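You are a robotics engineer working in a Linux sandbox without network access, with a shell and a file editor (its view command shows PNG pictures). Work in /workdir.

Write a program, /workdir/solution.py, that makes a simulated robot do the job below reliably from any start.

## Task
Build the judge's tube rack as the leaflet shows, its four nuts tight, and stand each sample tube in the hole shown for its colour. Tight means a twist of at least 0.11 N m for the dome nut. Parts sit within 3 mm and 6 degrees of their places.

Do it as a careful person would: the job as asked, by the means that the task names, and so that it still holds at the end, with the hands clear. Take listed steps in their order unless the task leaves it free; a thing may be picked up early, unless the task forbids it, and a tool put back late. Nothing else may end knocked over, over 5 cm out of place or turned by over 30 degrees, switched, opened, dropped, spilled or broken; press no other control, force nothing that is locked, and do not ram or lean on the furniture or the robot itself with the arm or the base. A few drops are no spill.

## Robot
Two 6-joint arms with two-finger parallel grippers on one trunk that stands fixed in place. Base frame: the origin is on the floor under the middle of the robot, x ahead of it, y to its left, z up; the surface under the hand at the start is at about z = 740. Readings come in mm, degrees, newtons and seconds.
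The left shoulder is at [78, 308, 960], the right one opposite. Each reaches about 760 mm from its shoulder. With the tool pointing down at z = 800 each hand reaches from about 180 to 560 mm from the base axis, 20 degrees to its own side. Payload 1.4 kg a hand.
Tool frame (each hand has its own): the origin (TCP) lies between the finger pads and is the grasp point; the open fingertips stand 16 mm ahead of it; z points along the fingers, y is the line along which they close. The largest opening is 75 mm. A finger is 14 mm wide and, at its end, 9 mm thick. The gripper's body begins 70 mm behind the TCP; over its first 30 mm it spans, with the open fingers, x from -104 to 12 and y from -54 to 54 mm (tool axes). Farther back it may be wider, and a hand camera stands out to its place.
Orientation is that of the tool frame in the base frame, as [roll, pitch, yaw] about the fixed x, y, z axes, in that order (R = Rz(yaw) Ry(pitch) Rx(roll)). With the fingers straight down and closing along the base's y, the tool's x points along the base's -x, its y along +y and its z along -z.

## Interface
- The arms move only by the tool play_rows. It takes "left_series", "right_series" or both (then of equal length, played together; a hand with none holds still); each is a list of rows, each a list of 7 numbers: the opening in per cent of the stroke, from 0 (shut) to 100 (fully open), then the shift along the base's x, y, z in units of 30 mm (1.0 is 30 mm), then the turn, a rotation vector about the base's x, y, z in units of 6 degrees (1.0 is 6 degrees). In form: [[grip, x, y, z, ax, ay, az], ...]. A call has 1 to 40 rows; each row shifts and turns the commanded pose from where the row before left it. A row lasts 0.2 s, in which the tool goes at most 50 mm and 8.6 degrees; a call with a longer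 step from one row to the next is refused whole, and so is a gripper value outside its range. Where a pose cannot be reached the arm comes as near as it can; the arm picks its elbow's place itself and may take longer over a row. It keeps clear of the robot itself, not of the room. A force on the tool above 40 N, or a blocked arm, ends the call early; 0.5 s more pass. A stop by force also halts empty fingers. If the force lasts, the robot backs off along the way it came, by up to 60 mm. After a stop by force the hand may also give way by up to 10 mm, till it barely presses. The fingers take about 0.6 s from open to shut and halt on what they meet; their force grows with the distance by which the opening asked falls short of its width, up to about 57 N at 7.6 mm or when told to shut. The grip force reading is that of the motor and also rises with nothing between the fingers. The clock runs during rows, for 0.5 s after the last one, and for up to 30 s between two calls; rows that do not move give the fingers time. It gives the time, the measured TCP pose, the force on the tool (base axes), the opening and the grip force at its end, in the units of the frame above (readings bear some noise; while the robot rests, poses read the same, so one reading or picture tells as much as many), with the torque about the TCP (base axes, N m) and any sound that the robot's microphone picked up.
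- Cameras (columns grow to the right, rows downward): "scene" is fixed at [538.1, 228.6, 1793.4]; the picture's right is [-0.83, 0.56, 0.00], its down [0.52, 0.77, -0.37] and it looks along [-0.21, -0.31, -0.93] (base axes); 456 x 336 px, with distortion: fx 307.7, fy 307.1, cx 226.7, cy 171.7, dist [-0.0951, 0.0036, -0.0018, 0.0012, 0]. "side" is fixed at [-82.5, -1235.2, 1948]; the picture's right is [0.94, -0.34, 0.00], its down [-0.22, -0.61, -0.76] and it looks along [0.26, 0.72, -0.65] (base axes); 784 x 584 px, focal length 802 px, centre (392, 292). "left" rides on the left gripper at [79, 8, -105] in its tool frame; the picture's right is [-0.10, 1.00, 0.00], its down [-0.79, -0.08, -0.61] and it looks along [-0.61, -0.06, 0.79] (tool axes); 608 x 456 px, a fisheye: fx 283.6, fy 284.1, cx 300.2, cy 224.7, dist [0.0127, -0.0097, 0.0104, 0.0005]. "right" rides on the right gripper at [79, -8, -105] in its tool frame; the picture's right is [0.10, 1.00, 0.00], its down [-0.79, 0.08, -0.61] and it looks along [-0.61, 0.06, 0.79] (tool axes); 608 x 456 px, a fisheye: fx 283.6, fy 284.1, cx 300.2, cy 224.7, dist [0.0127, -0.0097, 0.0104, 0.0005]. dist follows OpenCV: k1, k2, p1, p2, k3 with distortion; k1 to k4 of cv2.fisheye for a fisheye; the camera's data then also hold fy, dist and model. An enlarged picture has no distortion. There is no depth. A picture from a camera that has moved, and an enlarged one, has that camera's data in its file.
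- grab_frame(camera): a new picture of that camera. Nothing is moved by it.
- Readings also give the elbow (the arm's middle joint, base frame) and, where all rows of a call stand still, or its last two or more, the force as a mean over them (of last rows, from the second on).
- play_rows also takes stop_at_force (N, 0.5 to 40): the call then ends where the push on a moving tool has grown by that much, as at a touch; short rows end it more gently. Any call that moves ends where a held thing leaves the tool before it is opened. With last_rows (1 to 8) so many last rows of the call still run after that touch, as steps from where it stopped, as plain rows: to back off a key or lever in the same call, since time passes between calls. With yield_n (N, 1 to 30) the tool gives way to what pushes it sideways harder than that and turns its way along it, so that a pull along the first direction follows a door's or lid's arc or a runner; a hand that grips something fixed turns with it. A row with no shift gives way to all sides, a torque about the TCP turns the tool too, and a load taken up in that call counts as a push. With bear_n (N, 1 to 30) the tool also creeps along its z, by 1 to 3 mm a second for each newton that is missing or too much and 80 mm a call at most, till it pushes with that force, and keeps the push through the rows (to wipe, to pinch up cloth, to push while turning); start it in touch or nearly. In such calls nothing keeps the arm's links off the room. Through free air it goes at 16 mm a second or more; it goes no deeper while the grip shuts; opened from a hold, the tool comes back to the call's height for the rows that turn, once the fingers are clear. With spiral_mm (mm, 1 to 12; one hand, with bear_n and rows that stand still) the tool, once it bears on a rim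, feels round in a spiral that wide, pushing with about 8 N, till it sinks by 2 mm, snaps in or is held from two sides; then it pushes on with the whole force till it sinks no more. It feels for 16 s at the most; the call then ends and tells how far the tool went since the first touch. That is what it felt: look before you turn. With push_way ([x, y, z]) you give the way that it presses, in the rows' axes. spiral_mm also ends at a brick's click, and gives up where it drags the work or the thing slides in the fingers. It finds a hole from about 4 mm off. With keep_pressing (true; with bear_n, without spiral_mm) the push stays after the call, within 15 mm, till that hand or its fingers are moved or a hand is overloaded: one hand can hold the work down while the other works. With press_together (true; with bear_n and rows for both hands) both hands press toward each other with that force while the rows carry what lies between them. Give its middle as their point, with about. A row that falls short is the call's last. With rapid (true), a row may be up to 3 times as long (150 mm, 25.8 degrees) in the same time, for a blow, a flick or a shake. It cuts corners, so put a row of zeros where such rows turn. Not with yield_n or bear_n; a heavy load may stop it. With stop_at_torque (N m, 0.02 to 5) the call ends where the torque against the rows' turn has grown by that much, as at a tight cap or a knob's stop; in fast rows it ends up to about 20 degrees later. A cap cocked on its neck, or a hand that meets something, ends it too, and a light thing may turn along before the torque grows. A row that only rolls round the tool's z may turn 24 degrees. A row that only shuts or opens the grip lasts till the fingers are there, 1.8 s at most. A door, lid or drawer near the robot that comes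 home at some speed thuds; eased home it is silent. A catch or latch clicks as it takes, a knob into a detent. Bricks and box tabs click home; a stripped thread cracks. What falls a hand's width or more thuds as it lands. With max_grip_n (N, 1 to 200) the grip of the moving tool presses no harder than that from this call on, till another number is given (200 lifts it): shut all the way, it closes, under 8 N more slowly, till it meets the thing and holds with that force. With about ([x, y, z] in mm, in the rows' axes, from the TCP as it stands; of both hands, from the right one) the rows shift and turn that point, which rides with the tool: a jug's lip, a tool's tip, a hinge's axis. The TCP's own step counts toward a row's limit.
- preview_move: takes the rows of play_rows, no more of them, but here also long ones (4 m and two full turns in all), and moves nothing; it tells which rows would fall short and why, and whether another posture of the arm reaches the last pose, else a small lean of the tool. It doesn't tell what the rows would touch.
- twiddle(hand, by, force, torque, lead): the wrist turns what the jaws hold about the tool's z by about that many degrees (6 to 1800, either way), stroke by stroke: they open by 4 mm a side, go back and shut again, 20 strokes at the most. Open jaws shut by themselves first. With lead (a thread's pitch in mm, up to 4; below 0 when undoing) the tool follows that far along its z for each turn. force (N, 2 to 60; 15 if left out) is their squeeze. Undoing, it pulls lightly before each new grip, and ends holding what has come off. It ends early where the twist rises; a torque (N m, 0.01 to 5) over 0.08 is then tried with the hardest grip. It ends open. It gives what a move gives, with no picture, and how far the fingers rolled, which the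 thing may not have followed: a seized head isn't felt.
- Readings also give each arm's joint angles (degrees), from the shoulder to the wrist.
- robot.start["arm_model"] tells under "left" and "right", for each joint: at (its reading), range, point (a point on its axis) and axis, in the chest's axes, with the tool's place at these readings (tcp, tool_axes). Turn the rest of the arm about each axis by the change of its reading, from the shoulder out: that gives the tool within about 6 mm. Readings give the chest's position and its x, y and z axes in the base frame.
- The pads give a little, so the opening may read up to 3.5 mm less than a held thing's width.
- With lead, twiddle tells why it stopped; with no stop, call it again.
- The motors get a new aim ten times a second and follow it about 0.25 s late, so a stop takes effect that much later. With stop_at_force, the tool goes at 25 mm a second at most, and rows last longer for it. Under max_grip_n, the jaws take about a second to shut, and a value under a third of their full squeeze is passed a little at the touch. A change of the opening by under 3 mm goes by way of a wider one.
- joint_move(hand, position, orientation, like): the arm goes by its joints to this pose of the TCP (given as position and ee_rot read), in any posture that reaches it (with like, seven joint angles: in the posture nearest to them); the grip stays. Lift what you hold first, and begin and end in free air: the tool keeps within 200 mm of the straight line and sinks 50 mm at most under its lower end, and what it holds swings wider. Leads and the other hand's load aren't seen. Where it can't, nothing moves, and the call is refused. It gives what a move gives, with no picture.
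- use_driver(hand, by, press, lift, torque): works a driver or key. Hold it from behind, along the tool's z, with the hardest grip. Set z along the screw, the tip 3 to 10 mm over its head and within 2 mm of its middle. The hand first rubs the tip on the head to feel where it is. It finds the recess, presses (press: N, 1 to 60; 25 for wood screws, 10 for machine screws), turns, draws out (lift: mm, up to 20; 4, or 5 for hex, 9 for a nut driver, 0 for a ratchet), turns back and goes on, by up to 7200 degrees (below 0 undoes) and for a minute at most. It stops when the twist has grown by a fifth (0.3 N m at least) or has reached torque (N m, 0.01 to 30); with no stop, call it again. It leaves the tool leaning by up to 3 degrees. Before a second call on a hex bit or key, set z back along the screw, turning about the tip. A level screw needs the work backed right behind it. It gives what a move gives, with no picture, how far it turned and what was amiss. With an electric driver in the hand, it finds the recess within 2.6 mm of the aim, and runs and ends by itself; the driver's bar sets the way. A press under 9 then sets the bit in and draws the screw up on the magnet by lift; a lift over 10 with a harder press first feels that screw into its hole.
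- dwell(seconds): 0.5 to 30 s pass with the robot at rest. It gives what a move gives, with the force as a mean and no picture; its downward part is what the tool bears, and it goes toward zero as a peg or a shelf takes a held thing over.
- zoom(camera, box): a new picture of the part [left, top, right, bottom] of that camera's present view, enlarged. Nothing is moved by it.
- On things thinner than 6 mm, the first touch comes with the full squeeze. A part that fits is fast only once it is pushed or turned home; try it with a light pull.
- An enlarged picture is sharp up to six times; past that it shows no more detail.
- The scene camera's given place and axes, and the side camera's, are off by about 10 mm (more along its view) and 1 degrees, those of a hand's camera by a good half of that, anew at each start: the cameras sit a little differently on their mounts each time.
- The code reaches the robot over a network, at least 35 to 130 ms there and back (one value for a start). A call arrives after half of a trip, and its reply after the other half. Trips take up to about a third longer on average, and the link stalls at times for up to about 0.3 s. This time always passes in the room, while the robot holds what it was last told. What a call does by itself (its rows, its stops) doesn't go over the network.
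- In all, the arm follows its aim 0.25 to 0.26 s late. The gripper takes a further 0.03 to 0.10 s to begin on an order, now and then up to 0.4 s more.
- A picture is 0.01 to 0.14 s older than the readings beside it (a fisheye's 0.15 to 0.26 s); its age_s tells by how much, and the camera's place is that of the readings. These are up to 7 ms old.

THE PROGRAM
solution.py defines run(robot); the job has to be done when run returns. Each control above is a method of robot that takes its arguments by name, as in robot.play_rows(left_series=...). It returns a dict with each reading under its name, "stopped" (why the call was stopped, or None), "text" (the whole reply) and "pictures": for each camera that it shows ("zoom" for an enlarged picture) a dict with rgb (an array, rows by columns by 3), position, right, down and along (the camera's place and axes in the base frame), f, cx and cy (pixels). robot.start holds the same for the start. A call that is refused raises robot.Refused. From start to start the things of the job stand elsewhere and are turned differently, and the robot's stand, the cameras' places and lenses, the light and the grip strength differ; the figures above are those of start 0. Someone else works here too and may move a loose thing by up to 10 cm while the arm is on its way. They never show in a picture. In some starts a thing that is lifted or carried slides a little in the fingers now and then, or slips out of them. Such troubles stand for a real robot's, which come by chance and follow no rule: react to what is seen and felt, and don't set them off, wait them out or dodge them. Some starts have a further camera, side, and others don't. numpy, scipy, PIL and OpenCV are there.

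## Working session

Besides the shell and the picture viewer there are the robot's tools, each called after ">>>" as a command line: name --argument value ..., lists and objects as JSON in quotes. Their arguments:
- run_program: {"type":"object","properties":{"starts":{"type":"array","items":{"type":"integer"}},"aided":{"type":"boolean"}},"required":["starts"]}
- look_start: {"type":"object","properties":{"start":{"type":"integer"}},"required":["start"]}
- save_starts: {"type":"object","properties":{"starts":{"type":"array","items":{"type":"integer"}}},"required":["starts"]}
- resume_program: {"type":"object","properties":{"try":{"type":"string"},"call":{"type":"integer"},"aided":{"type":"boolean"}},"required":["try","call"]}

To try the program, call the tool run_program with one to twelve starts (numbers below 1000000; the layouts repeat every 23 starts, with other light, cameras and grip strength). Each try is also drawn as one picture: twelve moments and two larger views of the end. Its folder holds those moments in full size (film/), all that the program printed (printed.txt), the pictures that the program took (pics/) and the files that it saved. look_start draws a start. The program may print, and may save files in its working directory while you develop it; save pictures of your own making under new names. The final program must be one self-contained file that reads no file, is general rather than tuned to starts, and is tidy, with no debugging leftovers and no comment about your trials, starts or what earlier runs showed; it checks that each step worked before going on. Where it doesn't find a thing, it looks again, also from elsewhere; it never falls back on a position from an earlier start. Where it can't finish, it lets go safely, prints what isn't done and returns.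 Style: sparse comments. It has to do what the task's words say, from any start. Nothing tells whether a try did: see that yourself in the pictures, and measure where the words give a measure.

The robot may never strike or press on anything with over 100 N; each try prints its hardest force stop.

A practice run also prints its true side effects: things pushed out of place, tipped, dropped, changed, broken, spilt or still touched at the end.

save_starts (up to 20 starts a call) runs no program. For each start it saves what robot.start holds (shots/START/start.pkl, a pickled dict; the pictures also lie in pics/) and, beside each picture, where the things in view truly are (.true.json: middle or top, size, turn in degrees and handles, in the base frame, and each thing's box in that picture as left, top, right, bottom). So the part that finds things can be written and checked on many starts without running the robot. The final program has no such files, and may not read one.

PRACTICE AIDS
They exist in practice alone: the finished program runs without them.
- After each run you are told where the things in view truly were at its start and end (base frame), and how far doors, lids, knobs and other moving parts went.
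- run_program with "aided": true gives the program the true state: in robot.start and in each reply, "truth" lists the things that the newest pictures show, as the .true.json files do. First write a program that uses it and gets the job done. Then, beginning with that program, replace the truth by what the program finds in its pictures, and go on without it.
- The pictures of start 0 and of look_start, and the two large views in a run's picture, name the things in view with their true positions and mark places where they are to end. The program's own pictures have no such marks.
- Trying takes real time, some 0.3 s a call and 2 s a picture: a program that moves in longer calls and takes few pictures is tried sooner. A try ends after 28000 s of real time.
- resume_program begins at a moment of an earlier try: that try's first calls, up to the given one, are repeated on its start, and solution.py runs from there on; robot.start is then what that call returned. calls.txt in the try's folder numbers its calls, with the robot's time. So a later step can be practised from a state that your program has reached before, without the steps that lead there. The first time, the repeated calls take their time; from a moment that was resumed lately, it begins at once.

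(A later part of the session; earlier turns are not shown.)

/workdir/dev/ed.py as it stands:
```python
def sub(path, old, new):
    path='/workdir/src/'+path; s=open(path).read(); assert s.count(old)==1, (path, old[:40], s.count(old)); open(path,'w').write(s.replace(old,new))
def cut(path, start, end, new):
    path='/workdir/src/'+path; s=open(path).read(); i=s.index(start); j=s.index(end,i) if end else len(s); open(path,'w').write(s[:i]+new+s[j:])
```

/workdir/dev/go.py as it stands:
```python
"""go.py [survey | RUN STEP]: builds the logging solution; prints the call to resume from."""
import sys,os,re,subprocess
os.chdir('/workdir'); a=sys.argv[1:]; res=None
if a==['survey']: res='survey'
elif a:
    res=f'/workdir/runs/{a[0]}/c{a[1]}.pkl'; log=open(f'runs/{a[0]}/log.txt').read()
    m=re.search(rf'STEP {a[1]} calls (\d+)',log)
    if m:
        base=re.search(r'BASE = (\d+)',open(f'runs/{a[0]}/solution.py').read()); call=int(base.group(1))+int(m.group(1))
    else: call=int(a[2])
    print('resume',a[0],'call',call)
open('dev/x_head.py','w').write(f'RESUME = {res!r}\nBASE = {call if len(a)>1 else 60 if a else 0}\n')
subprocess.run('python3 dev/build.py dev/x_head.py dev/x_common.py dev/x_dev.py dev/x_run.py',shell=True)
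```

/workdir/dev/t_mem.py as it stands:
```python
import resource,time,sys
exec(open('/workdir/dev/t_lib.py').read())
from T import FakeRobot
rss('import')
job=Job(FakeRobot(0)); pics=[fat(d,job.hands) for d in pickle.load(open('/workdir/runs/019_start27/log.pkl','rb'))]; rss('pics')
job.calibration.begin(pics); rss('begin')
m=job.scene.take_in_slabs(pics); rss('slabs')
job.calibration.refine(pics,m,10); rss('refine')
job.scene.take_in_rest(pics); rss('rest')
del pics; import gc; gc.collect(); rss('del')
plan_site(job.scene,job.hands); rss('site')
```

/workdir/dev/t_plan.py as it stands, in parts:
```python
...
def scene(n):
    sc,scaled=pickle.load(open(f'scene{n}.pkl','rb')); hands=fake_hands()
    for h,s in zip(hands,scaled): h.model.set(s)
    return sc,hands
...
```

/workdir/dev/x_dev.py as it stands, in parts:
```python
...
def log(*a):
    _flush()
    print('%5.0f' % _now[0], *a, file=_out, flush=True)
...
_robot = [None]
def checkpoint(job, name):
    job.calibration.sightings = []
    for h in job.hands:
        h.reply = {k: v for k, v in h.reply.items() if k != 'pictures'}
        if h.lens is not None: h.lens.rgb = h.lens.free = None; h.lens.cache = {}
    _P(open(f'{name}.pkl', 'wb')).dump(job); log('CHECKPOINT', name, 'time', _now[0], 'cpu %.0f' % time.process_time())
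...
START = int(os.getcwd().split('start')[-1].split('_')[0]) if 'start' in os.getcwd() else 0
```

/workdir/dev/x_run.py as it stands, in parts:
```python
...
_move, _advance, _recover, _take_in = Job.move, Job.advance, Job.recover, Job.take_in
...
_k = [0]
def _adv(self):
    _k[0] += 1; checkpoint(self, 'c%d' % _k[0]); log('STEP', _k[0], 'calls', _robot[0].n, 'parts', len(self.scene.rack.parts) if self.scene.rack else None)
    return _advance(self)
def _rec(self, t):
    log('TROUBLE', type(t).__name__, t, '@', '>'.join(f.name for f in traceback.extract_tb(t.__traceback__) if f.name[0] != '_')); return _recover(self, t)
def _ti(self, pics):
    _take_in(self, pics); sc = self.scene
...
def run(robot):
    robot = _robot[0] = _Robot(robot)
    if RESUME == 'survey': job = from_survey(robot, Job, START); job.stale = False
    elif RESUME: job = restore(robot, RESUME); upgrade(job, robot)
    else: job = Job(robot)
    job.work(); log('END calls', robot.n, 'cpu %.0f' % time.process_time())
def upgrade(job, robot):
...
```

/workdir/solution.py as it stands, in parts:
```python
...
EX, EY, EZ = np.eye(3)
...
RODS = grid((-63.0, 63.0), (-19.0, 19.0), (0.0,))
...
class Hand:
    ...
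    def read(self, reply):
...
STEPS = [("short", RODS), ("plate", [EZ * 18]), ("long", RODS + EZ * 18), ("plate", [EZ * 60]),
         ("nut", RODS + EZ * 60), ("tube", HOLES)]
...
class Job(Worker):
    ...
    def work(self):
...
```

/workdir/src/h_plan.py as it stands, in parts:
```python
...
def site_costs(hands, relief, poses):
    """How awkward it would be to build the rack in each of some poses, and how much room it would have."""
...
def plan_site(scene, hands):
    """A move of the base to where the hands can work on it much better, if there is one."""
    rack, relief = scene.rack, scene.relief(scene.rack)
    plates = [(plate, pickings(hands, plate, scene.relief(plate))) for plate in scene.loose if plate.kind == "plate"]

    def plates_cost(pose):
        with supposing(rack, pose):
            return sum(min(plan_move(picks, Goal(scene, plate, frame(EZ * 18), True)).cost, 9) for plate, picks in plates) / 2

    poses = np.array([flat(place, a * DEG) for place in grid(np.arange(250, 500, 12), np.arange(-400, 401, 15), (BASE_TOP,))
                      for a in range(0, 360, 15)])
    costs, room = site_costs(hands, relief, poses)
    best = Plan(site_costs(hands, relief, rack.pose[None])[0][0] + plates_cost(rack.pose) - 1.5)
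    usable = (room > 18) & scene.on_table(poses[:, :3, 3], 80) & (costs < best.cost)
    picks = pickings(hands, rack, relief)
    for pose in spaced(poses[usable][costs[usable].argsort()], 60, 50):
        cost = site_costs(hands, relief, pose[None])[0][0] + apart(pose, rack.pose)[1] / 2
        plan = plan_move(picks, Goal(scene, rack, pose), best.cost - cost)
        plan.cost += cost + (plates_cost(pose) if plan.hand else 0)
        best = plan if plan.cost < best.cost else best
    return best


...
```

```bash
cd /workdir/dev; cat > /tmp/e2.py <<'E'
from ed import *
sub('h_plan.py','''    costs, room = site_costs(hands, relief, poses)
''','''    costs, room = np.hstack([site_costs(hands, relief, some) for some in np.array_split(poses, 20)])
''')
E
PYTHONPATH=/workdir/dev python3 /tmp/e2.py
python3 - <<'E'
s=open('/workdir/dev/x_run.py').read()
s=s.replace("""def _adv(self):
    _k[0] += 1; checkpoint(self, 'c%d' % _k[0]); log('STEP', _k[0], 'calls', _robot[0].n, 'parts', len(self.scene.rack.parts) if self.scene.rack else None)
""","""_t0 = time.time(); _troubles = [0]
class _Quit(BaseException): pass
def _limit(self):
    if time.time() - _t0 > LIMIT * 60 or _troubles[0] > TROUBLES or self.surveys > SURVEYS: raise _Quit()
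def _adv(self):
    _k[0] += 1; checkpoint(self, 'c%d' % _k[0]); log('STEP', _k[0], 'calls', _robot[0].n, 'parts', len(self.scene.rack.parts) if self.scene.rack else None, 'wall %.0f' % (time.time() - _t0))
    _limit(self)
""")
s=s.replace("""def _rec(self, t):
""","""def _rec(self, t):
    _troubles[0] += 1
""").replace("if f.name[0] != '_')); return _recover(self, t)","if f.name[0] != '_')); _limit(self); return _recover(self, t)")
s=s.replace("""    job.work(); log('END calls', robot.n, 'cpu %.0f' % time.process_time())""","""    if SHORT and START % 2: STEPS[4] = ('nut', RODS[1:3] + EZ * 60)
    try: job.work()
    except _Quit: log('QUIT'); print('quit')
    except Exception: log('CRASH', traceback.format_exc()); print('crash')
    log('END calls', robot.n, 'cpu %.0f' % time.process_time(), 'wall %.0f' % (time.time() - _t0))""")
s="LIMIT, TROUBLES, SURVEYS, SHORT = 65, 10, 4, True\n"+s
open('/workdir/dev/x_run.py','w').write(s)
E
cd ..; python3 dev/go.py; cd dev; python3 t_mem.py | tail -1; cd ..; python3 -c "
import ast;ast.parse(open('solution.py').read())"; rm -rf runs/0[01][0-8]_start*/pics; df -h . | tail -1
```

```text
site 215 214 cpu 40
/dev/vda        252G  2.6G   79G   4% /
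```

>>> run_program --starts '[46,47,48,50,51,53,55,58,59,61,63,68]'

```text
start 46: the program ran to its end; ended at 1170 s after 718 calls; force stops 1, the hardest at 48 N; side effects: tr plate is still touched; tr nut is still touched; picture: runs/032_start46/film.png
truly, at the start (base frame, mm): rack base middle [318.0, -94.0, 779.0], turned 54.0 degrees; short spacer middle [239.0, 337.0, 747.0], turned -73.0 degrees; long spacer middle [251.0, 13.0, 759.0], turned -38.0 degrees; short spacer middle [445.0, 308.0, 747.0], turned -146.0 degrees; long spacer middle [265.0, 93.0, 759.0], turned 119.0 degrees; short spacer middle [469.0, 249.0, 755.0], turned 118.0 degrees; long spacer middle [401.0, 233.0, 767.0], turned -117.0 degrees; short spacer middle [281.0, 55.0, 747.0], turned -158.0 degrees; long spacer middle [582.0, 71.0, 759.0], turned -133.0 degrees; holed acrylic plate middle [454.0, -120.0, 756.0], turned -99.0 degrees; holed acrylic plate middle [543.0, -134.0, 756.0], turned -99.0 degrees; blue-capped sample tube middle [398.0, -323.0, 802.0], turned -65.0 degrees; blue-capped sample tube middle [372.0, -385.0, 802.0], turned -65.0 degrees; green-capped sample tube middle [334.0, -303.0, 802.0], turned -65.0 degrees; green-capped sample tube middle [417.0, -364.0, 802.0], turned -65.0 degrees; yellow-capped sample tube middle [380.0, -282.0, 802.0], turned -65.0 degrees
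truly, at the end (base frame, mm): rack base middle [300.0, -79.0, 779.0], turned 69.0 degrees; short spacer middle [289.0, -142.0, 758.0], turned -165.0 degrees; long spacer middle [333.0, -24.0, 788.0], turned 49.0 degrees; short spacer middle [333.0, -24.0, 758.0], turned -143.0 degrees; long spacer middle [298.0, -11.0, 788.0], turned 166.0 degrees; short spacer middle [297.0, -11.0, 758.0], turned 105.0 degrees; long spacer middle [290.0, -143.0, 788.0], turned -152.0 degrees; short spacer middle [254.0, -130.0, 758.0], turned -38.0 degrees; long spacer middle [253.0, -129.0, 788.0], turned -149.0 degrees; holed acrylic plate middle [302.0, -110.0, 779.0], turned -129.0 degrees; holed acrylic plate middle [293.0, -77.0, 767.0], turned -111.0 degrees; blue-capped sample tube middle [398.0, -323.0, 802.0], turned -65.0 degrees; blue-capped sample tube middle [372.0, -385.0, 802.0], turned -65.0 degrees; green-capped sample tube middle [334.0, -303.0, 802.0], turned -65.0 degrees; green-capped sample tube middle [417.0, -364.0, 802.0], turned -65.0 degrees; yellow-capped sample tube middle [380.0, -282.0, 802.0], turned -65.0 degrees
Setback: the base is not where it was
Setback: the base is not where it was
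Setback: the fingers missed the plate
Setback: a nut is not in its place
Setback: the base is not where it was
Setback: the arm was stopped
Setback: the arm was stopped
Setback: the arm was stopped
Setback: the arm was stopped
crash

start 47: the program ran to its end; ended at 1343 s after 774 calls; force stops 0; side effects: none; picture: runs/032_start47/film.png
truly, at the start (base frame, mm): rack base middle [352.0, 1.0, 779.0], turned -148.0 degrees; short spacer middle [483.0, 324.0, 755.0], turned 112.0 degrees; long spacer middle [293.0, 168.0, 759.0], turned -58.0 degrees; short spacer middle [601.0, 416.0, 747.0], turned -83.0 degrees; long spacer middle [317.0, 287.0, 759.0], turned -167.0 degrees; short spacer middle [313.0, 214.0, 747.0], turned -167.0 degrees; long spacer middle [396.0, 205.0, 767.0], turned 69.0 degrees; short spacer middle [675.0, 289.0, 747.0], turned -85.0 degrees; long spacer middle [618.0, 201.0, 759.0], turned -26.0 degrees; holed acrylic plate middle [508.0, 63.0, 756.0], turned -92.0 degrees; holed acrylic plate middle [598.0, 60.0, 756.0], turned -92.0 degrees; blue-capped sample tube middle [363.0, -178.0, 802.0], turned -68.0 degrees; blue-capped sample tube middle [333.0, -238.0, 802.0], turned -68.0 degrees; green-capped sample tube middle [300.0, -155.0, 802.0], turned -68.0 degrees; green-capped sample tube middle [379.0, -220.0, 802.0], turned -68.0 degrees; yellow-capped sample tube middle [346.0, -136.0, 802.0], turned -68.0 degrees
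truly, at the end (base frame, mm): rack base middle [336.0, 44.0, 779.0], turned -130.0 degrees; short spacer middle [316.0, -21.0, 758.0], turned 9.0 degrees; long spacer middle [316.0, -20.0, 788.0], turned -75.0 degrees; short spacer middle [368.0, 101.0, 758.0], turned -146.0 degrees; long spacer middle [396.0, 76.0, 788.0], turned 167.0 degrees; short spacer middle [397.0, 76.0, 758.0], turned 144.0 degrees; long spacer middle [367.0, 101.0, 788.0], turned 49.0 degrees; short spacer middle [287.0, 4.0, 758.0], turned -133.0 degrees; long spacer middle [287.0, 3.0, 788.0], turned -71.0 degrees; holed acrylic plate middle [343.0, 40.0, 767.0], turned -130.0 degrees; holed acrylic plate middle [342.0, 41.0, 809.0], turned -130.0 degrees; blue-capped sample tube middle [374.0, 56.0, 807.0], turned -9.0 degrees; blue-capped sample tube middle [350.0, 74.0, 807.0], turned -35.0 degrees; green-capped sample tube middle [353.0, 31.0, 807.0], turned -77.0 degrees; green-capped sample tube middle [329.0, 50.0, 807.0], turned 95.0 degrees; yellow-capped sample tube middle [311.0, 25.0, 807.0], turned 3.0 degrees
Setback: the fingers missed the plate
Still to do: None

start 48: the program ran to its end; ended at 834 s after 469 calls; force stops 1, the hardest at 40 N; side effects: none; picture: runs/032_start48/film.png
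truly, at the start (base frame, mm): rack base middle [704.0, -208.0, 779.0], turned 99.0 degrees; short spacer middle [557.0, 101.0, 747.0], turned 135.0 degrees; long spacer middle [667.0, 78.0, 759.0], turned 98.0 degrees; short spacer middle [666.0, 162.0, 747.0], turned -160.0 degrees; long spacer middle [324.0, 288.0, 759.0], turned 6.0 degrees; short spacer middle [352.0, 11.0, 747.0], turned -111.0 degrees; long spacer middle [346.0, 255.0, 759.0], turned -90.0 degrees; short spacer middle [526.0, 366.0, 755.0], turned -92.0 degrees; long spacer middle [633.0, 267.0, 759.0], turned 50.0 degrees; holed acrylic plate middle [570.0, -11.0, 756.0], turned -102.0 degrees; holed acrylic plate middle [658.0, -30.0, 756.0], turned -102.0 degrees; blue-capped sample tube middle [454.0, -154.0, 802.0], turned -106.0 degrees; blue-capped sample tube middle [393.0, -184.0, 802.0], turned -106.0 degrees; green-capped sample tube middle [417.0, -97.0, 802.0], turned -106.0 degrees; green-capped sample tube middle [441.0, -197.0, 802.0], turned -106.0 degrees; yellow-capped sample tube middle [466.0, -110.0, 802.0], turned -106.0 degrees
truly, at the end (base frame, mm): rack base middle [388.0, 115.0, 779.0], turned 105.0 degrees; short spacer middle [379.0, 48.0, 758.0], turned -60.0 degrees; long spacer middle [667.0, 78.0, 759.0], turned 98.0 degrees; short spacer middle [346.0, 169.0, 758.0], turned -166.0 degrees; long spacer middle [324.0, 288.0, 759.0], turned 6.0 degrees; short spacer middle [383.0, 179.0, 758.0], turned 4.0 degrees; long spacer middle [346.0, 255.0, 759.0], turned -90.0 degrees; short spacer middle [415.0, 57.0, 758.0], turned -157.0 degrees; long spacer middle [633.0, 267.0, 759.0], turned 50.0 degrees; holed acrylic plate middle [570.0, -11.0, 756.0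], turned -102.0 degrees; holed acrylic plate middle [658.0, -30.0, 756.0], turned -102.0 degrees; blue-capped sample tube middle [454.0, -154.0, 802.0], turned -106.0 degrees; blue-capped sample tube middle [393.0, -184.0, 802.0], turned -106.0 degrees; green-capped sample tube middle [417.0, -97.0, 802.0], turned -106.0 degrees; green-capped sample tube middle [441.0, -197.0, 802.0], turned -106.0 degrees; yellow-capped sample tube middle [466.0, -110.0, 802.0], turned -106.0 degrees
Setback: a small part is not where it was
Setback: the plate is not where it was
Setback: the plate is not where it was
Setback: the plate is not where it was
Setback: the arm was stopped
quit

start 50: the program ran to its end; ended at 1767 s after 901 calls; force stops 0; side effects: none; picture: runs/032_start50/film.png
truly, at the start (base frame, mm): rack base middle [450.0, -150.0, 779.0], turned 96.0 degrees; short spacer middle [496.0, 154.0, 755.0], turned -148.0 degrees; long spacer middle [516.0, 206.0, 767.0], turned -13.0 degrees; short spacer middle [765.0, 114.0, 747.0], turned -44.0 degrees; long spacer middle [540.0, 71.0, 759.0], turned 20.0 degrees; short spacer middle [468.0, -36.0, 747.0], turned 109.0 degrees; long spacer middle [673.0, 224.0, 759.0], turned -50.0 degrees; short spacer middle [534.0, 401.0, 747.0], turned -4.0 degrees; long spacer middle [490.0, 41.0, 759.0], turned -80.0 degrees; holed acrylic plate middle [614.0, -58.0, 756.0], turned -91.0 degrees; holed acrylic plate middle [704.0, -59.0, 756.0], turned -91.0 degrees; blue-capped sample tube middle [623.0, -305.0, 802.0], turned -78.0 degrees; blue-capped sample tube middle [583.0, -360.0, 802.0], turned -78.0 degrees; green-capped sample tube middle [565.0, -271.0, 802.0], turned -78.0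 degrees; green-capped sample tube middle [632.0, -349.0, 802.0], turned -78.0 degrees; yellow-capped sample tube middle [614.0, -261.0, 802.0], turned -78.0 degrees
truly, at the end (base frame, mm): rack base middle [515.0, -164.0, 779.0], turned 34.0 degrees; short spacer middle [448.0, -178.0, 758.0], turned 114.0 degrees; long spacer middle [552.0, -107.0, 788.0], turned -88.0 degrees; short spacer middle [553.0, -107.0, 758.0], turned -27.0 degrees; long spacer middle [448.0, -178.0, 788.0], turned -69.0 degrees; short spacer middle [469.0, -209.0, 758.0], turned 22.0 degrees; long spacer middle [469.0, -209.0, 788.0], turned -166.0 degrees; short spacer middle [574.0, -138.0, 758.0], turned -173.0 degrees; long spacer middle [574.0, -139.0, 788.0], turned -166.0 degrees; holed acrylic plate middle [511.0, -158.0, 767.0], turned -146.0 degrees; holed acrylic plate middle [512.0, -158.0, 809.0], turned -146.0 degrees; blue-capped sample tube middle [623.0, -305.0, 802.0], turned -78.0 degrees; blue-capped sample tube middle [583.0, -360.0, 802.0], turned -78.0 degrees; green-capped sample tube middle [565.0, -271.0, 802.0], turned -78.0 degrees; green-capped sample tube middle [632.0, -349.0, 802.0], turned -78.0 degrees; yellow-capped sample tube middle [614.0, -261.0, 802.0], turned -78.0 degrees
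Setback: a small part is not where it was
quit

start 51: the program ran to its end; ended at 1464 s after 827 calls; force stops 0; side effects: none; picture: runs/032_start51/film.png
truly, at the start (base frame, mm): rack base middle [405.0, -133.0, 779.0], turned -5.0 degrees; short spacer middle [560.0, -57.0, 747.0], turned 162.0 degrees; long spacer middle [335.0, 77.0, 759.0], turned -78.0 degrees; short spacer middle [357.0, 19.0, 747.0], turned 48.0 degrees; long spacer middle [717.0, 34.0, 759.0], turned 123.0 degrees; short spacer middle [348.0, 213.0, 747.0], turned -112.0 degrees; long spacer middle [532.0, 174.0, 767.0], turned -4.0 degrees; short spacer middle [644.0, 160.0, 747.0], turned -173.0 degrees; long spacer middle [524.0, -44.0, 759.0], turned 167.0 degrees; holed acrylic plate middle [575.0, -196.0, 756.0], turned -110.0 degrees; holed acrylic plate middle [660.0, -227.0, 756.0], turned -110.0 degrees; blue-capped sample tube middle [454.0, -282.0, 802.0], turned -97.0 degrees; blue-capped sample tube middle [399.0, -321.0, 802.0], turned -97.0 degrees; green-capped sample tube middle [410.0, -232.0, 802.0], turned -97.0 degrees; green-capped sample tube middle [448.0, -327.0, 802.0], turned -97.0 degrees; yellow-capped sample tube middle [460.0, -238.0, 802.0], turned -97.0 degrees
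truly, at the end (base frame, mm): rack base middle [407.0, -129.0, 779.0], turned -11.0 degrees; short spacer middle [467.0, -153.0, 758.0], turned -168.0 degrees; long spacer middle [475.0, -116.0, 788.0], turned -109.0 degrees; short spacer middle [474.0, -116.0, 758.0], turned 47.0 degrees; long spacer middle [343.0, -130.0, 788.0], turned 84.0 degrees; short spacer middle [351.0, -92.0, 758.0], turned -53.0 degrees; long spacer middle [351.0, -92.0, 788.0], turned -63.0 degrees; short spacer middle [343.0, -129.0, 758.0], turned -171.0 degrees; long spacer middle [467.0, -152.0, 788.0], turned -163.0 degrees; holed acrylic plate middle [409.0, -123.0, 767.0], turned 169.0 degrees; holed acrylic plate middle [409.0, -122.0, 809.0], turned -11.0 degrees; blue-capped sample tube middle [376.0, -131.0, 807.0], turned -37.0 degrees; blue-capped sample tube middle [380.0, -102.0, 807.0], turned -108.0 degrees; green-capped sample tube middle [407.0, -137.0, 807.0], turned -68.0 degrees; green-capped sample tube middle [411.0, -109.0, 807.0], turned -18.0 degrees; yellow-capped sample tube middle [437.0, -142.0, 807.0], turned -19.0 degrees
Setback: the fingers missed the plate
Still to do: None

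start 53: the program ran to its end; ended at 1176 s after 715 calls; force stops 5, the hardest at 45 N; side effects: none; picture: runs/032_start53/film.png
truly, at the start (base frame, mm): rack base middle [622.0, -178.0, 779.0], turned -91.0 degrees; short spacer middle [327.0, -3.0, 747.0], turned -123.0 degrees; long spacer middle [350.0, 142.0, 759.0], turned 109.0 degrees; short spacer middle [417.0, 325.0, 755.0], turned -153.0 degrees; long spacer middle [621.0, 24.0, 759.0], turned 86.0 degrees; short spacer middle [604.0, 93.0, 747.0], turned -132.0 degrees; long spacer middle [490.0, 404.0, 759.0], turned 109.0 degrees; short spacer middle [445.0, 285.0, 755.0], turned -117.0 degrees; long spacer middle [689.0, 49.0, 759.0], turned -27.0 degrees; holed acrylic plate middle [429.0, 4.0, 756.0], turned -81.0 degrees; holed acrylic plate middle [518.0, 18.0, 756.0], turned -81.0 degrees; blue-capped sample tube middle [425.0, -205.0, 802.0], turned -66.0 degrees; blue-capped sample tube middle [398.0, -267.0, 802.0], turned -66.0 degrees; green-capped sample tube middle [361.0, -185.0, 802.0], turned -66.0 degrees; green-capped sample tube middle [443.0, -247.0, 802.0], turned -66.0 degrees; yellow-capped sample tube middle [407.0, -164.0, 802.0], turned -66.0 degrees
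truly, at the end (base frame, mm): rack base middle [329.0, -352.0, 779.0], turned -56.0 degrees; short spacer middle [283.0, -307.0, 758.0], turned -82.0 degrees; long spacer middle [350.0, 142.0, 759.0], turned 109.0 degrees; short spacer middle [315.0, -286.0, 758.0], turned 136.0 degrees; long spacer middle [621.0, 24.0, 759.0], turned 86.0 degrees; short spacer middle [385.0, -390.0, 758.0], turned 145.0 degrees; long spacer middle [490.0, 404.0, 759.0], turned 109.0 degrees; short spacer middle [354.0, -411.0, 758.0], turned 87.0 degrees; long spacer middle [689.0, 49.0, 759.0], turned -27.0 degrees; holed acrylic plate middle [334.0, -348.0, 767.0], turned 124.0 degrees; holed acrylic plate middle [343.0, -353.0, 799.0], turned 124.0 degrees; blue-capped sample tube middle [425.0, -205.0, 802.0], turned -66.0 degrees; blue-capped sample tube middle [398.0, -267.0, 802.0], turned -66.0 degrees; green-capped sample tube middle [361.0, -185.0, 802.0], turned -66.0 degrees; green-capped sample tube middle [443.0, -247.0, 802.0], turned -66.0 degrees; yellow-capped sample tube middle [407.0, -164.0, 802.0], turned -66.0 degrees
Setback: a short slipped out of the fingers
Setback: a pose is out of reach
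Setback: a pose is out of reach
Setback: the fingers missed the short
Setback: the fingers missed the short
Setback: the fingers missed the short
Setback: the fingers missed the short
Setback: a plate is not in its place
Setback: a plate is not in its place
Setback: the plate is not where it was
quit

start 55: the program ran to its end; ended at 839 s after 482 calls; force stops 0; side effects: none; picture: runs/032_start55/film.png
truly, at the start (base frame, mm): rack base middle [416.0, -36.0, 779.0], turned -179.0 degrees; short spacer middle [721.0, 212.0, 747.0], turned -2.0 degrees; long spacer middle [339.0, 394.0, 759.0], turned 120.0 degrees; short spacer middle [374.0, 205.0, 747.0], turned 67.0 degrees; long spacer middle [534.0, 41.0, 759.0], turned 20.0 degrees; short spacer middle [550.0, -137.0, 747.0], turned 54.0 degrees; long spacer middle [408.0, 82.0, 759.0], turned -45.0 degrees; short spacer middle [390.0, 273.0, 747.0], turned 97.0 degrees; long spacer middle [489.0, 281.0, 767.0], turned -167.0 degrees; holed acrylic plate middle [597.0, -6.0, 756.0], turned -81.0 degrees; holed acrylic plate middle [686.0, 8.0, 756.0], turned -81.0 degrees; blue-capped sample tube middle [438.0, -241.0, 802.0], turned -121.0 degrees; blue-capped sample tube middle [372.0, -253.0, 802.0], turned -121.0 degrees; green-capped sample tube middle [419.0, -176.0, 802.0], turned -121.0 degrees; green-capped sample tube middle [414.0, -279.0, 802.0], turned -121.0 degrees; yellow-capped sample tube middle [461.0, -203.0, 802.0], turned -121.0 degrees
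truly, at the end (base frame, mm): rack base middle [390.0, -19.0, 779.0], turned 117.0 degrees; short spacer middle [343.0, 19.0, 758.0], turned -33.0 degrees; long spacer middle [339.0, 394.0, 759.0], turned 120.0 degrees; short spacer middle [395.0, -87.0, 758.0], turned -56.0 degrees; long spacer middle [534.0, 41.0, 759.0], turned 20.0 degrees; short spacer middle [430.0, -70.0, 758.0], turned 82.0 degrees; long spacer middle [408.0, 82.0, 759.0], turned -45.0 degrees; short spacer middle [372.0, 43.0, 758.0], turned 84.0 degrees; long spacer middle [489.0, 281.0, 767.0], turned -167.0 degrees; holed acrylic plate middle [597.0, -6.0, 756.0], turned -81.0 degrees; holed acrylic plate middle [686.0, 8.0, 756.0], turned -81.0 degrees; blue-capped sample tube middle [438.0, -241.0, 802.0], turned -121.0 degrees; blue-capped sample tube middle [372.0, -253.0, 802.0], turned -121.0 degrees; green-capped sample tube middle [419.0, -176.0, 802.0], turned -121.0 degrees; green-capped sample tube middle [414.0, -279.0, 802.0], turned -121.0 degrees; yellow-capped sample tube middle [461.0, -203.0, 802.0], turned -121.0 degrees
Setback: a short is not in its place
Setback: no short can be reached
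Setback: no short is to be seen
Setback: a small part is not where it was
quit

start 58: the program ran to its end; ended at 1258 s after 790 calls; force stops 0; side effects: none; picture: runs/032_start58/film.png
truly, at the start (base frame, mm): rack base middle [476.0, -115.0, 779.0], turned -75.0 degrees; short spacer middle [723.0, 148.0, 747.0], turned -134.0 degrees; long spacer middle [416.0, 98.0, 759.0], turned 180.0 degrees; short spacer middle [395.0, 6.0, 747.0], turned -110.0 degrees; long spacer middle [440.0, 37.0, 759.0], turned -113.0 degrees; short spacer middle [652.0, 144.0, 747.0], turned 4.0 degrees; long spacer middle [599.0, 51.0, 767.0], turned 142.0 degrees; short spacer middle [738.0, 93.0, 747.0], turned 53.0 degrees; long spacer middle [680.0, -14.0, 759.0], turned -28.0 degrees; holed acrylic plate middle [642.0, -135.0, 756.0], turned -105.0 degrees; holed acrylic plate middle [729.0, -158.0, 756.0], turned -105.0 degrees; blue-capped sample tube middle [453.0, -375.0, 802.0], turned -97.0 degrees; blue-capped sample tube middle [397.0, -414.0, 802.0], turned -97.0 degrees; green-capped sample tube middle [408.0, -324.0, 802.0], turned -97.0 degrees; green-capped sample tube middle [447.0, -420.0, 802.0], turned -97.0 degrees; yellow-capped sample tube middle [458.0, -331.0, 802.0], turned -97.0 degrees
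truly, at the end (base frame, mm): rack base middle [423.0, -177.0, 779.0], turned -81.0 degrees; short spacer middle [401.0, -117.0, 758.0], turned -165.0 degrees; long spacer middle [438.0, -111.0, 788.0], turned 133.0 degrees; short spacer middle [458.0, -235.0, 758.0], turned -166.0 degrees; long spacer middle [458.0, -235.0, 788.0], turned -147.0 degrees; short spacer middle [438.0, -110.0, 758.0], turned -42.0 degrees; long spacer middle [432.0, -244.0, 788.0], turned 99.0 degrees; short spacer middle [422.0, -241.0, 758.0], turned 14.0 degrees; long spacer middle [421.0, -241.0, 788.0], turned -27.0 degrees; holed acrylic plate middle [429.0, -177.0, 767.0], turned -81.0 degrees; holed acrylic plate middle [729.0, -158.0, 756.0], turned -105.0 degrees; blue-capped sample tube middle [453.0, -375.0, 802.0], turned -97.0 degrees; blue-capped sample tube middle [397.0, -414.0, 802.0], turned -97.0 degrees; green-capped sample tube middle [408.0, -324.0, 802.0], turned -97.0 degrees; green-capped sample tube middle [447.0, -420.0, 802.0], turned -97.0 degrees; yellow-capped sample tube middle [458.0, -331.0, 802.0], turned -97.0 degrees
Setback: no short can be reached
Setback: a long is not in its place
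Setback: no long is to be seen
Setback: no long is to be seen
quit

start 59: the program ran to its end; ended at 1192 s after 749 calls; force stops 8, the hardest at 48 N; side effects: none; picture: runs/032_start59/film.png
truly, at the start (base frame, mm): rack base middle [413.0, -125.0, 779.0], turned 29.0 degrees; short spacer middle [580.0, 342.0, 747.0], turned -29.0 degrees; long spacer middle [349.0, 263.0, 759.0], turned 144.0 degrees; short spacer middle [451.0, 63.0, 747.0], turned -107.0 degrees; long spacer middle [619.0, 256.0, 759.0], turned -130.0 degrees; short spacer middle [585.0, 85.0, 746.0], turned -1.0 degrees; long spacer middle [755.0, 36.0, 759.0], turned -52.0 degrees; short spacer middle [574.0, -227.0, 747.0], turned -10.0 degrees; long spacer middle [358.0, 205.0, 759.0], turned 117.0 degrees; holed acrylic plate middle [574.0, -20.0, 756.0], turned -97.0 degrees; holed acrylic plate middle [663.0, -30.0, 756.0], turned -97.0 degrees; blue-capped sample tube middle [468.0, -340.0, 802.0], turned -118.0 degrees; blue-capped sample tube middle [403.0, -357.0, 802.0], turned -118.0 degrees; green-capped sample tube middle [445.0, -277.0, 802.0], turned -118.0 degrees; green-capped sample tube middle [447.0, -380.0, 802.0], turned -118.0 degrees; yellow-capped sample tube middle [490.0, -301.0, 802.0], turned -118.0 degrees
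truly, at the end (base frame, mm): rack base middle [386.0, -114.0, 779.0], turned 26.0 degrees; short spacer middle [448.0, -97.0, 758.0], turned -103.0 degrees; long spacer middle [431.0, -63.0, 788.0], turned 101.0 degrees; short spacer middle [334.0, -153.0, 758.0], turned -60.0 degrees; long spacer middle [447.0, -97.0, 788.0], turned 177.0 degrees; short spacer middle [318.0, -118.0, 758.0], turned 33.0 degrees; long spacer middle [764.0, 77.0, 746.0], turned 131.0 degrees; short spacer middle [431.0, -63.0, 758.0], turned 103.0 degrees; long spacer middle [334.0, -153.0, 788.0], turned 108.0 degrees; holed acrylic plate middle [383.0, -108.0, 767.0], turned -154.0 degrees; holed acrylic plate middle [663.0, -30.0, 756.0], turned -97.0 degrees; blue-capped sample tube middle [468.0, -340.0, 802.0], turned -118.0 degrees; blue-capped sample tube middle [403.0, -357.0, 802.0], turned -118.0 degrees; green-capped sample tube middle [445.0, -277.0, 802.0], turned -118.0 degrees; green-capped sample tube middle [447.0, -380.0, 802.0], turned -118.0 degrees; yellow-capped sample tube middle [490.0, -301.0, 802.0], turned -118.0 degrees
Setback: the fingers met something on their way down
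Setback: the fingers missed the short
Setback: the fingers met something on their way down
Setback: the fingers met something on their way down
Setback: the fingers met something on their way down
Setback: the plate is not where it was
Setback: the fingers missed the long
Setback: a small part is not where it was
Setback: no long is to be seen
Setback: a small part is not where it was
quit

start 61: the program ran to its end; ended at 865 s after 472 calls; force stops 0; side effects: tr plate on the floor; picture: runs/032_start61/film.png
truly, at the start (base frame, mm): rack base middle [466.0, -448.0, 779.0], turned 28.0 degrees; short spacer middle [355.0, 187.0, 747.0], turned 37.0 degrees; long spacer middle [499.0, 31.0, 759.0], turned -128.0 degrees; short spacer middle [658.0, -75.0, 747.0], turned -96.0 degrees; long spacer middle [481.0, 356.0, 759.0], turned 13.0 degrees; short spacer middle [655.0, 99.0, 747.0], turned 56.0 degrees; long spacer middle [496.0, 243.0, 767.0], turned 104.0 degrees; short spacer middle [355.0, 124.0, 747.0], turned -106.0 degrees; long spacer middle [505.0, 201.0, 767.0], turned -127.0 degrees; holed acrylic plate middle [512.0, -70.0, 756.0], turned -94.0 degrees; holed acrylic plate middle [601.0, -77.0, 756.0], turned -94.0 degrees; blue-capped sample tube middle [541.0, -254.0, 802.0], turned -53.0 degrees; blue-capped sample tube middle [528.0, -320.0, 802.0], turned -53.0 degrees; green-capped sample tube middle [474.0, -248.0, 802.0], turned -53.0 degrees; green-capped sample tube middle [568.0, -290.0, 802.0], turned -53.0 degrees; yellow-capped sample tube middle [514.0, -218.0, 802.0], turned -53.0 degrees
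truly, at the end (base frame, mm): rack base middle [390.0, -43.0, 779.0], turned 97.0 degrees; short spacer middle [393.0, 21.0, 758.0], turned 28.0 degrees; long spacer middle [499.0, 31.0, 759.0], turned -128.0 degrees; short spacer middle [356.0, 16.0, 758.0], turned -71.0 degrees; long spacer middle [481.0, 356.0, 759.0], turned 13.0 degrees; short spacer middle [371.0, -109.0, 758.0], turned 62.0 degrees; long spacer middle [496.0, 243.0, 767.0], turned 104.0 degrees; short spacer middle [410.0, -104.0, 758.0], turned -149.0 degrees; long spacer middle [505.0, 201.0, 767.0], turned -127.0 degrees; holed acrylic plate middle [281.0, -559.0, 2.0], turned -170.0 degrees; holed acrylic plate middle [601.0, -77.0, 756.0], turned -94.0 degrees; blue-capped sample tube middle [541.0, -254.0, 802.0], turned -53.0 degrees; blue-capped sample tube middle [528.0, -320.0, 802.0], turned -53.0 degrees; green-capped sample tube middle [474.0, -248.0, 802.0], turned -53.0 degrees; green-capped sample tube middle [568.0, -290.0, 802.0], turned -53.0 degrees; yellow-capped sample tube middle [514.0, -218.0, 802.0], turned -53.0 degrees
Setback: the plate is not where it was
Setback: the base is not where it was
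Setback: a plate slipped out of the fingers
Setback: the plate is not where it was
quit

start 63: the program ran to its end; ended at 1123 s after 691 calls; force stops 0; side effects: none; picture: runs/032_start63/film.png
truly, at the start (base frame, mm): rack base middle [361.0, -53.0, 779.0], turned -105.0 degrees; short spacer middle [299.0, 333.0, 747.0], turned 57.0 degrees; long spacer middle [655.0, 89.0, 759.0], turned -28.0 degrees; short spacer middle [455.0, 169.0, 755.0], turned -119.0 degrees; long spacer middle [284.0, 234.0, 759.0], turned 126.0 degrees; short spacer middle [614.0, 273.0, 747.0], turned -119.0 degrees; long spacer middle [536.0, 101.0, 759.0], turned -108.0 degrees; short spacer middle [667.0, 127.0, 747.0], turned 93.0 degrees; long spacer middle [437.0, 320.0, 746.0], turned 167.0 degrees; holed acrylic plate middle [494.0, -21.0, 756.0], turned -103.0 degrees; holed acrylic plate middle [582.0, -41.0, 756.0], turned -103.0 degrees; blue-capped sample tube middle [463.0, -285.0, 802.0], turned -62.0 degrees; blue-capped sample tube middle [440.0, -348.0, 802.0], turned -62.0 degrees; green-capped sample tube middle [398.0, -268.0, 802.0], turned -62.0 degrees; green-capped sample tube middle [484.0, -325.0, 802.0], turned -62.0 degrees; yellow-capped sample tube middle [442.0, -245.0, 802.0], turned -62.0 degrees
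truly, at the end (base frame, mm): rack base middle [358.0, -54.0, 779.0], turned -102.0 degrees; short spacer middle [396.0, 3.0, 758.0], turned 29.0 degrees; long spacer middle [369.0, 3.0, 788.0], turned -79.0 degrees; short spacer middle [358.0, 10.0, 758.0], turned 105.0 degrees; long spacer middle [396.0, 3.0, 788.0], turned 105.0 degrees; short spacer middle [370.0, -120.0, 758.0], turned -123.0 degrees; long spacer middle [370.0, -120.0, 788.0], turned -100.0 degrees; short spacer middle [333.0, -113.0, 758.0], turned 68.0 degrees; long spacer middle [358.0, 11.0, 788.0], turned 24.0 degrees; holed acrylic plate middle [365.0, -55.0, 767.0], turned -101.0 degrees; holed acrylic plate middle [582.0, -41.0, 756.0], turned -103.0 degrees; blue-capped sample tube middle [463.0, -285.0, 802.0], turned -62.0 degrees; blue-capped sample tube middle [440.0, -348.0, 802.0], turned -62.0 degrees; green-capped sample tube middle [398.0, -268.0, 802.0], turned -62.0 degrees; green-capped sample tube middle [484.0, -325.0, 802.0], turned -62.0 degrees; yellow-capped sample tube middle [442.0, -245.0, 802.0], turned -62.0 degrees
Setback: a small part is not where it was
Setback: a long is not in its place
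Setback: no long is to be seen
Setback: no long can be reached
quit

start 68: the program ran to its end; ended at 951 s after 592 calls; force stops 0; side effects: none; picture: runs/032_start68/film.png
truly, at the start (base frame, mm): rack base middle [620.0, -152.0, 779.0], turned -164.0 degrees; short spacer middle [642.0, 131.0, 747.0], turned 106.0 degrees; long spacer middle [431.0, 241.0, 767.0], turned -166.0 degrees; short spacer middle [571.0, 114.0, 747.0], turned 77.0 degrees; long spacer middle [441.0, 70.0, 759.0], turned -17.0 degrees; short spacer middle [691.0, 56.0, 747.0], turned 39.0 degrees; long spacer middle [428.0, -11.0, 759.0], turned -70.0 degrees; short spacer middle [468.0, -77.0, 747.0], turned -92.0 degrees; long spacer middle [281.0, 246.0, 759.0], turned 135.0 degrees; holed acrylic plate middle [520.0, 5.0, 756.0], turned -90.0 degrees; holed acrylic plate middle [610.0, 5.0, 756.0], turned -90.0 degrees; blue-capped sample tube middle [457.0, -184.0, 802.0], turned -68.0 degrees; blue-capped sample tube middle [428.0, -244.0, 802.0], turned -68.0 degrees; green-capped sample tube middle [394.0, -161.0, 802.0], turned -68.0 degrees; green-capped sample tube middle [474.0, -225.0, 802.0], turned -68.0 degrees; yellow-capped sample tube middle [440.0, -142.0, 802.0], turned -68.0 degrees
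truly, at the end (base frame, mm): rack base middle [326.0, 7.0, 779.0], turned -83.0 degrees; short spacer middle [322.0, -56.0, 758.0], turned 24.0 degrees; long spacer middle [431.0, 241.0, 767.0], turned -166.0 degrees; short spacer middle [344.0, 73.0, 758.0], turned -63.0 degrees; long spacer middle [441.0, 70.0, 759.0], turned -17.0 degrees; short spacer middle [313.0, 63.0, 758.0], turned 19.0 degrees; long spacer middle [428.0, -11.0, 759.0], turned -70.0 degrees; short spacer middle [359.0, -52.0, 758.0], turned -57.0 degrees; long spacer middle [281.0, 246.0, 759.0], turned 135.0 degrees; holed acrylic plate middle [522.0, 8.0, 756.0], turned -90.0 degrees; holed acrylic plate middle [610.0, 5.0, 756.0], turned -90.0 degrees; blue-capped sample tube middle [457.0, -184.0, 802.0], turned -68.0 degrees; blue-capped sample tube middle [428.0, -244.0, 802.0], turned -68.0 degrees; green-capped sample tube middle [394.0, -161.0, 802.0], turned -68.0 degrees; green-capped sample tube middle [474.0, -225.0, 802.0], turned -68.0 degrees; yellow-capped sample tube middle [440.0, -142.0, 802.0], turned -68.0 degrees
Setback: a short is not in its place
Setback: no short is to be seen
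Setback: no short is to be seen
Setback: no short is to be seen
quit
```

```bash
cd /workdir; for s in 46 47 48 50 51 53 55 58 59 61 63 68; do echo -n "$s: "; tail -1 runs/032_start$s/log.txt; done; cat > dev/lg.sh <<'E'
# lg.sh RUN START [from to] [pattern]: events of a log
awk -v a=${3:-0} -v b=${4:-99999} '$1>=a && $1<=b' /workdir/runs/$1_start$2/log.txt | grep -E "${5:-PLAN|TROUBLE|SURVEY|TEXT|CRASH|Error}" | sed -E 's/ +/ /g; s/\[ /[/g; s/\. / /g; s/\.\]/]/g; s/-0 /0 /g' | cut -c1-${W:-150}
E
bash dev/lg.sh 032 46; grep -A12 CRASH runs/032_start46/log.txt | tail -9 | cut -c1-150
```

```text
46:  1170 END calls 718 cpu 238 wall 2530
47:  1343 END calls 774 cpu 147 wall 3393
48:   834 END calls 469 cpu 137 wall 1655
50:  1765 END calls 901 cpu 189 wall 4431
51:  1464 END calls 827 cpu 142 wall 3554
53:  1176 END calls 715 cpu 178 wall 2279
55:   839 END calls 482 cpu 141 wall 1730
58:  1258 END calls 790 cpu 189 wall 2543
59:  1192 END calls 749 cpu 190 wall 2320
61:   865 END calls 472 cpu 156 wall 1779
63:  1122 END calls 691 cpu 184 wall 2341
68:   951 END calls 592 cpu 153 wall 2007
 94 SURVEY [0] True (array([322., -91., 751]), 55) ['blue', 'blue', 'green', 'green', 'yellow', 'red'] p100(466,-120) p100(555,-134) t75(393,-284) t67
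 94 PLAN short [452 308 740] left lean 0 cost 0.4 -> rack [63 -19 0] drop 0
 170 PLAN short [590 134 740] left lean 25 cost 0.7 -> rack [63 19 0] drop 0
 180 PLAN short [476 250 748] left lean 25 cost 0.7 -> rack [63 19 0] drop 0
 221 PLAN short [245 336 740] left lean 12 cost 0.3 -> rack [-63 -19 0] drop 0
 264 PLAN short [290 54 740] right lean 0 cost 1.0 -> rack [-63 19 0] drop 0
 316 PLAN plate [466 -120 758] right lean 0 cost 0.5 -> rack [0 0 18] drop 0
 346 TROUBLE Lost the base is not where it was @ work>advance>move>thread_on>seek>hover>examine_slab
 361 TEXT heard: thud
 451 SURVEY [49] True (array([322., -91., 751]), 55) ['blue', 'blue', 'green', 'green', 'yellow', 'red'] p100(272,-472) p100(555,-133) t76(393,-285) t
 451 PLAN plate [272 -472 744] right lean 15 cost 0.9 -> rack [0 0 18] drop 0
 494 TROUBLE Lost the base is not where it was @ work>advance>move>thread_on>seek>hover>examine_slab
 607 SURVEY [81] True (array([323., -91., 751]), 55) ['blue', 'blue', 'green', 'green', 'yellow', 'red'] p100(326,-226) p100(555,-132) t80(392,-284) t
 607 PLAN plate [555 -132 758] right lean 15 cost 1.0 -> rack [0 0 18] drop 0
 676 PLAN long [260 12 740] right lean 0 cost 0.1 -> rack [63 -19 18] drop 0
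 717 PLAN long [273 93 740] right lean 0 cost 0.2 -> rack [63 19 18] drop 0
 756 PLAN long [408 235 748] left lean 12 cost 0.5 -> rack [-63 -19 18] drop 0
 802 PLAN long [591 75 740] left lean 25 cost 0.5 -> rack [-63 19 18] drop 0
 839 PLAN plate [326 -226 744] left lean 35 cost 3.9 -> rack [0 0 60] drop 0
 856 TROUBLE Trouble the fingers missed the plate @ work>advance>move>pick
 857 PLAN plate [328 -224 746] right lean 0 cost 4.4 -> rack [0 0 60] drop 0
 923 PLAN nut [544 120 740] left lean 12 cost 0.4 -> rack [63 -19 60] drop 0
 982 TEXT heard: thud
 989 TROUBLE Lost a nut is not in its place @ work>advance>move>thread_on>confirm
 1087 SURVEY [149] True (array([702., -124., 751]), 95) ['blue', 'blue', 'green', 'green', 'yellow', 'red'] t76(394,-286) t67(366,-346) t57(385,-388) 
 1087 PLAN nut [566 10 740] right lean 46 cost 4.4 -> rack [-63 19 60] drop 0
 1142 TROUBLE Lost the base is not where it was @ work>advance>move>thread_on>seek>hover>examine_slab
 1164 TEXT right hand out of reach, approached as far as the arm can: row 4 (row 4: the arm would meet the robot's body; short by 4.0 mm and 1.0 degre
 1166 TEXT right hand out of reach, approached as far as the arm can: row 2 (row 2: the arm would meet the robot's body; short by 6.0 mm and 1.0 degre
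 1166 TROUBLE Trouble the arm was stopped @ work>recover>put_down>carry
 1167 TEXT right hand out of reach, approached as far as the arm can: row 1 (row 1: the arm would meet the robot's body; short by 7.0 mm and 0.0 degre
 1167 TROUBLE Trouble the arm was stopped @ work>recover>rise>carry
 1168 TEXT right hand out of reach, approached as far as the arm can: row 1 (row 1: the arm would meet the robot's body; short by 6.0 mm and 0.0 degre
 1168 TROUBLE Trouble the arm was stopped @ work>recover>rise>carry
 1169 TEXT right hand out of reach, approached as far as the arm can: row 1 (row 1: the arm would meet the robot's body; short by 6.0 mm and 0.0 degre
 1170 TEXT right hand out of reach, approached as far as the arm can: row 1 (row 1: the arm would meet the robot's body; short by 4.0 mm and 0.0 degre
 1170 CRASH Traceback (most recent call last):
  File "solution.py", line 2334, in work
    self.park(hand)
    ~~~~~~~~~^^^^^^
  File "solution.py", line 2022, in park
    self.rise(hand)
    ~~~~~~~~~^^^^^^
  File "solution.py", line 2015, in rise
    self.carry(hand.glide(clear_above(hand, hand.tool, relief, max(hand.grip, hand.opening), self.load, least)))
    ~~~~~~~~~~^^^^^^^^^^^^^^^^^^^^^^^^^^^^^^^^^^^^^^^^^^^^^^^^^^^^^^^^^^^^^^^^^^^^^^^^^^^^^^^^^^^^^^^^^^^^^^^^^^
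```

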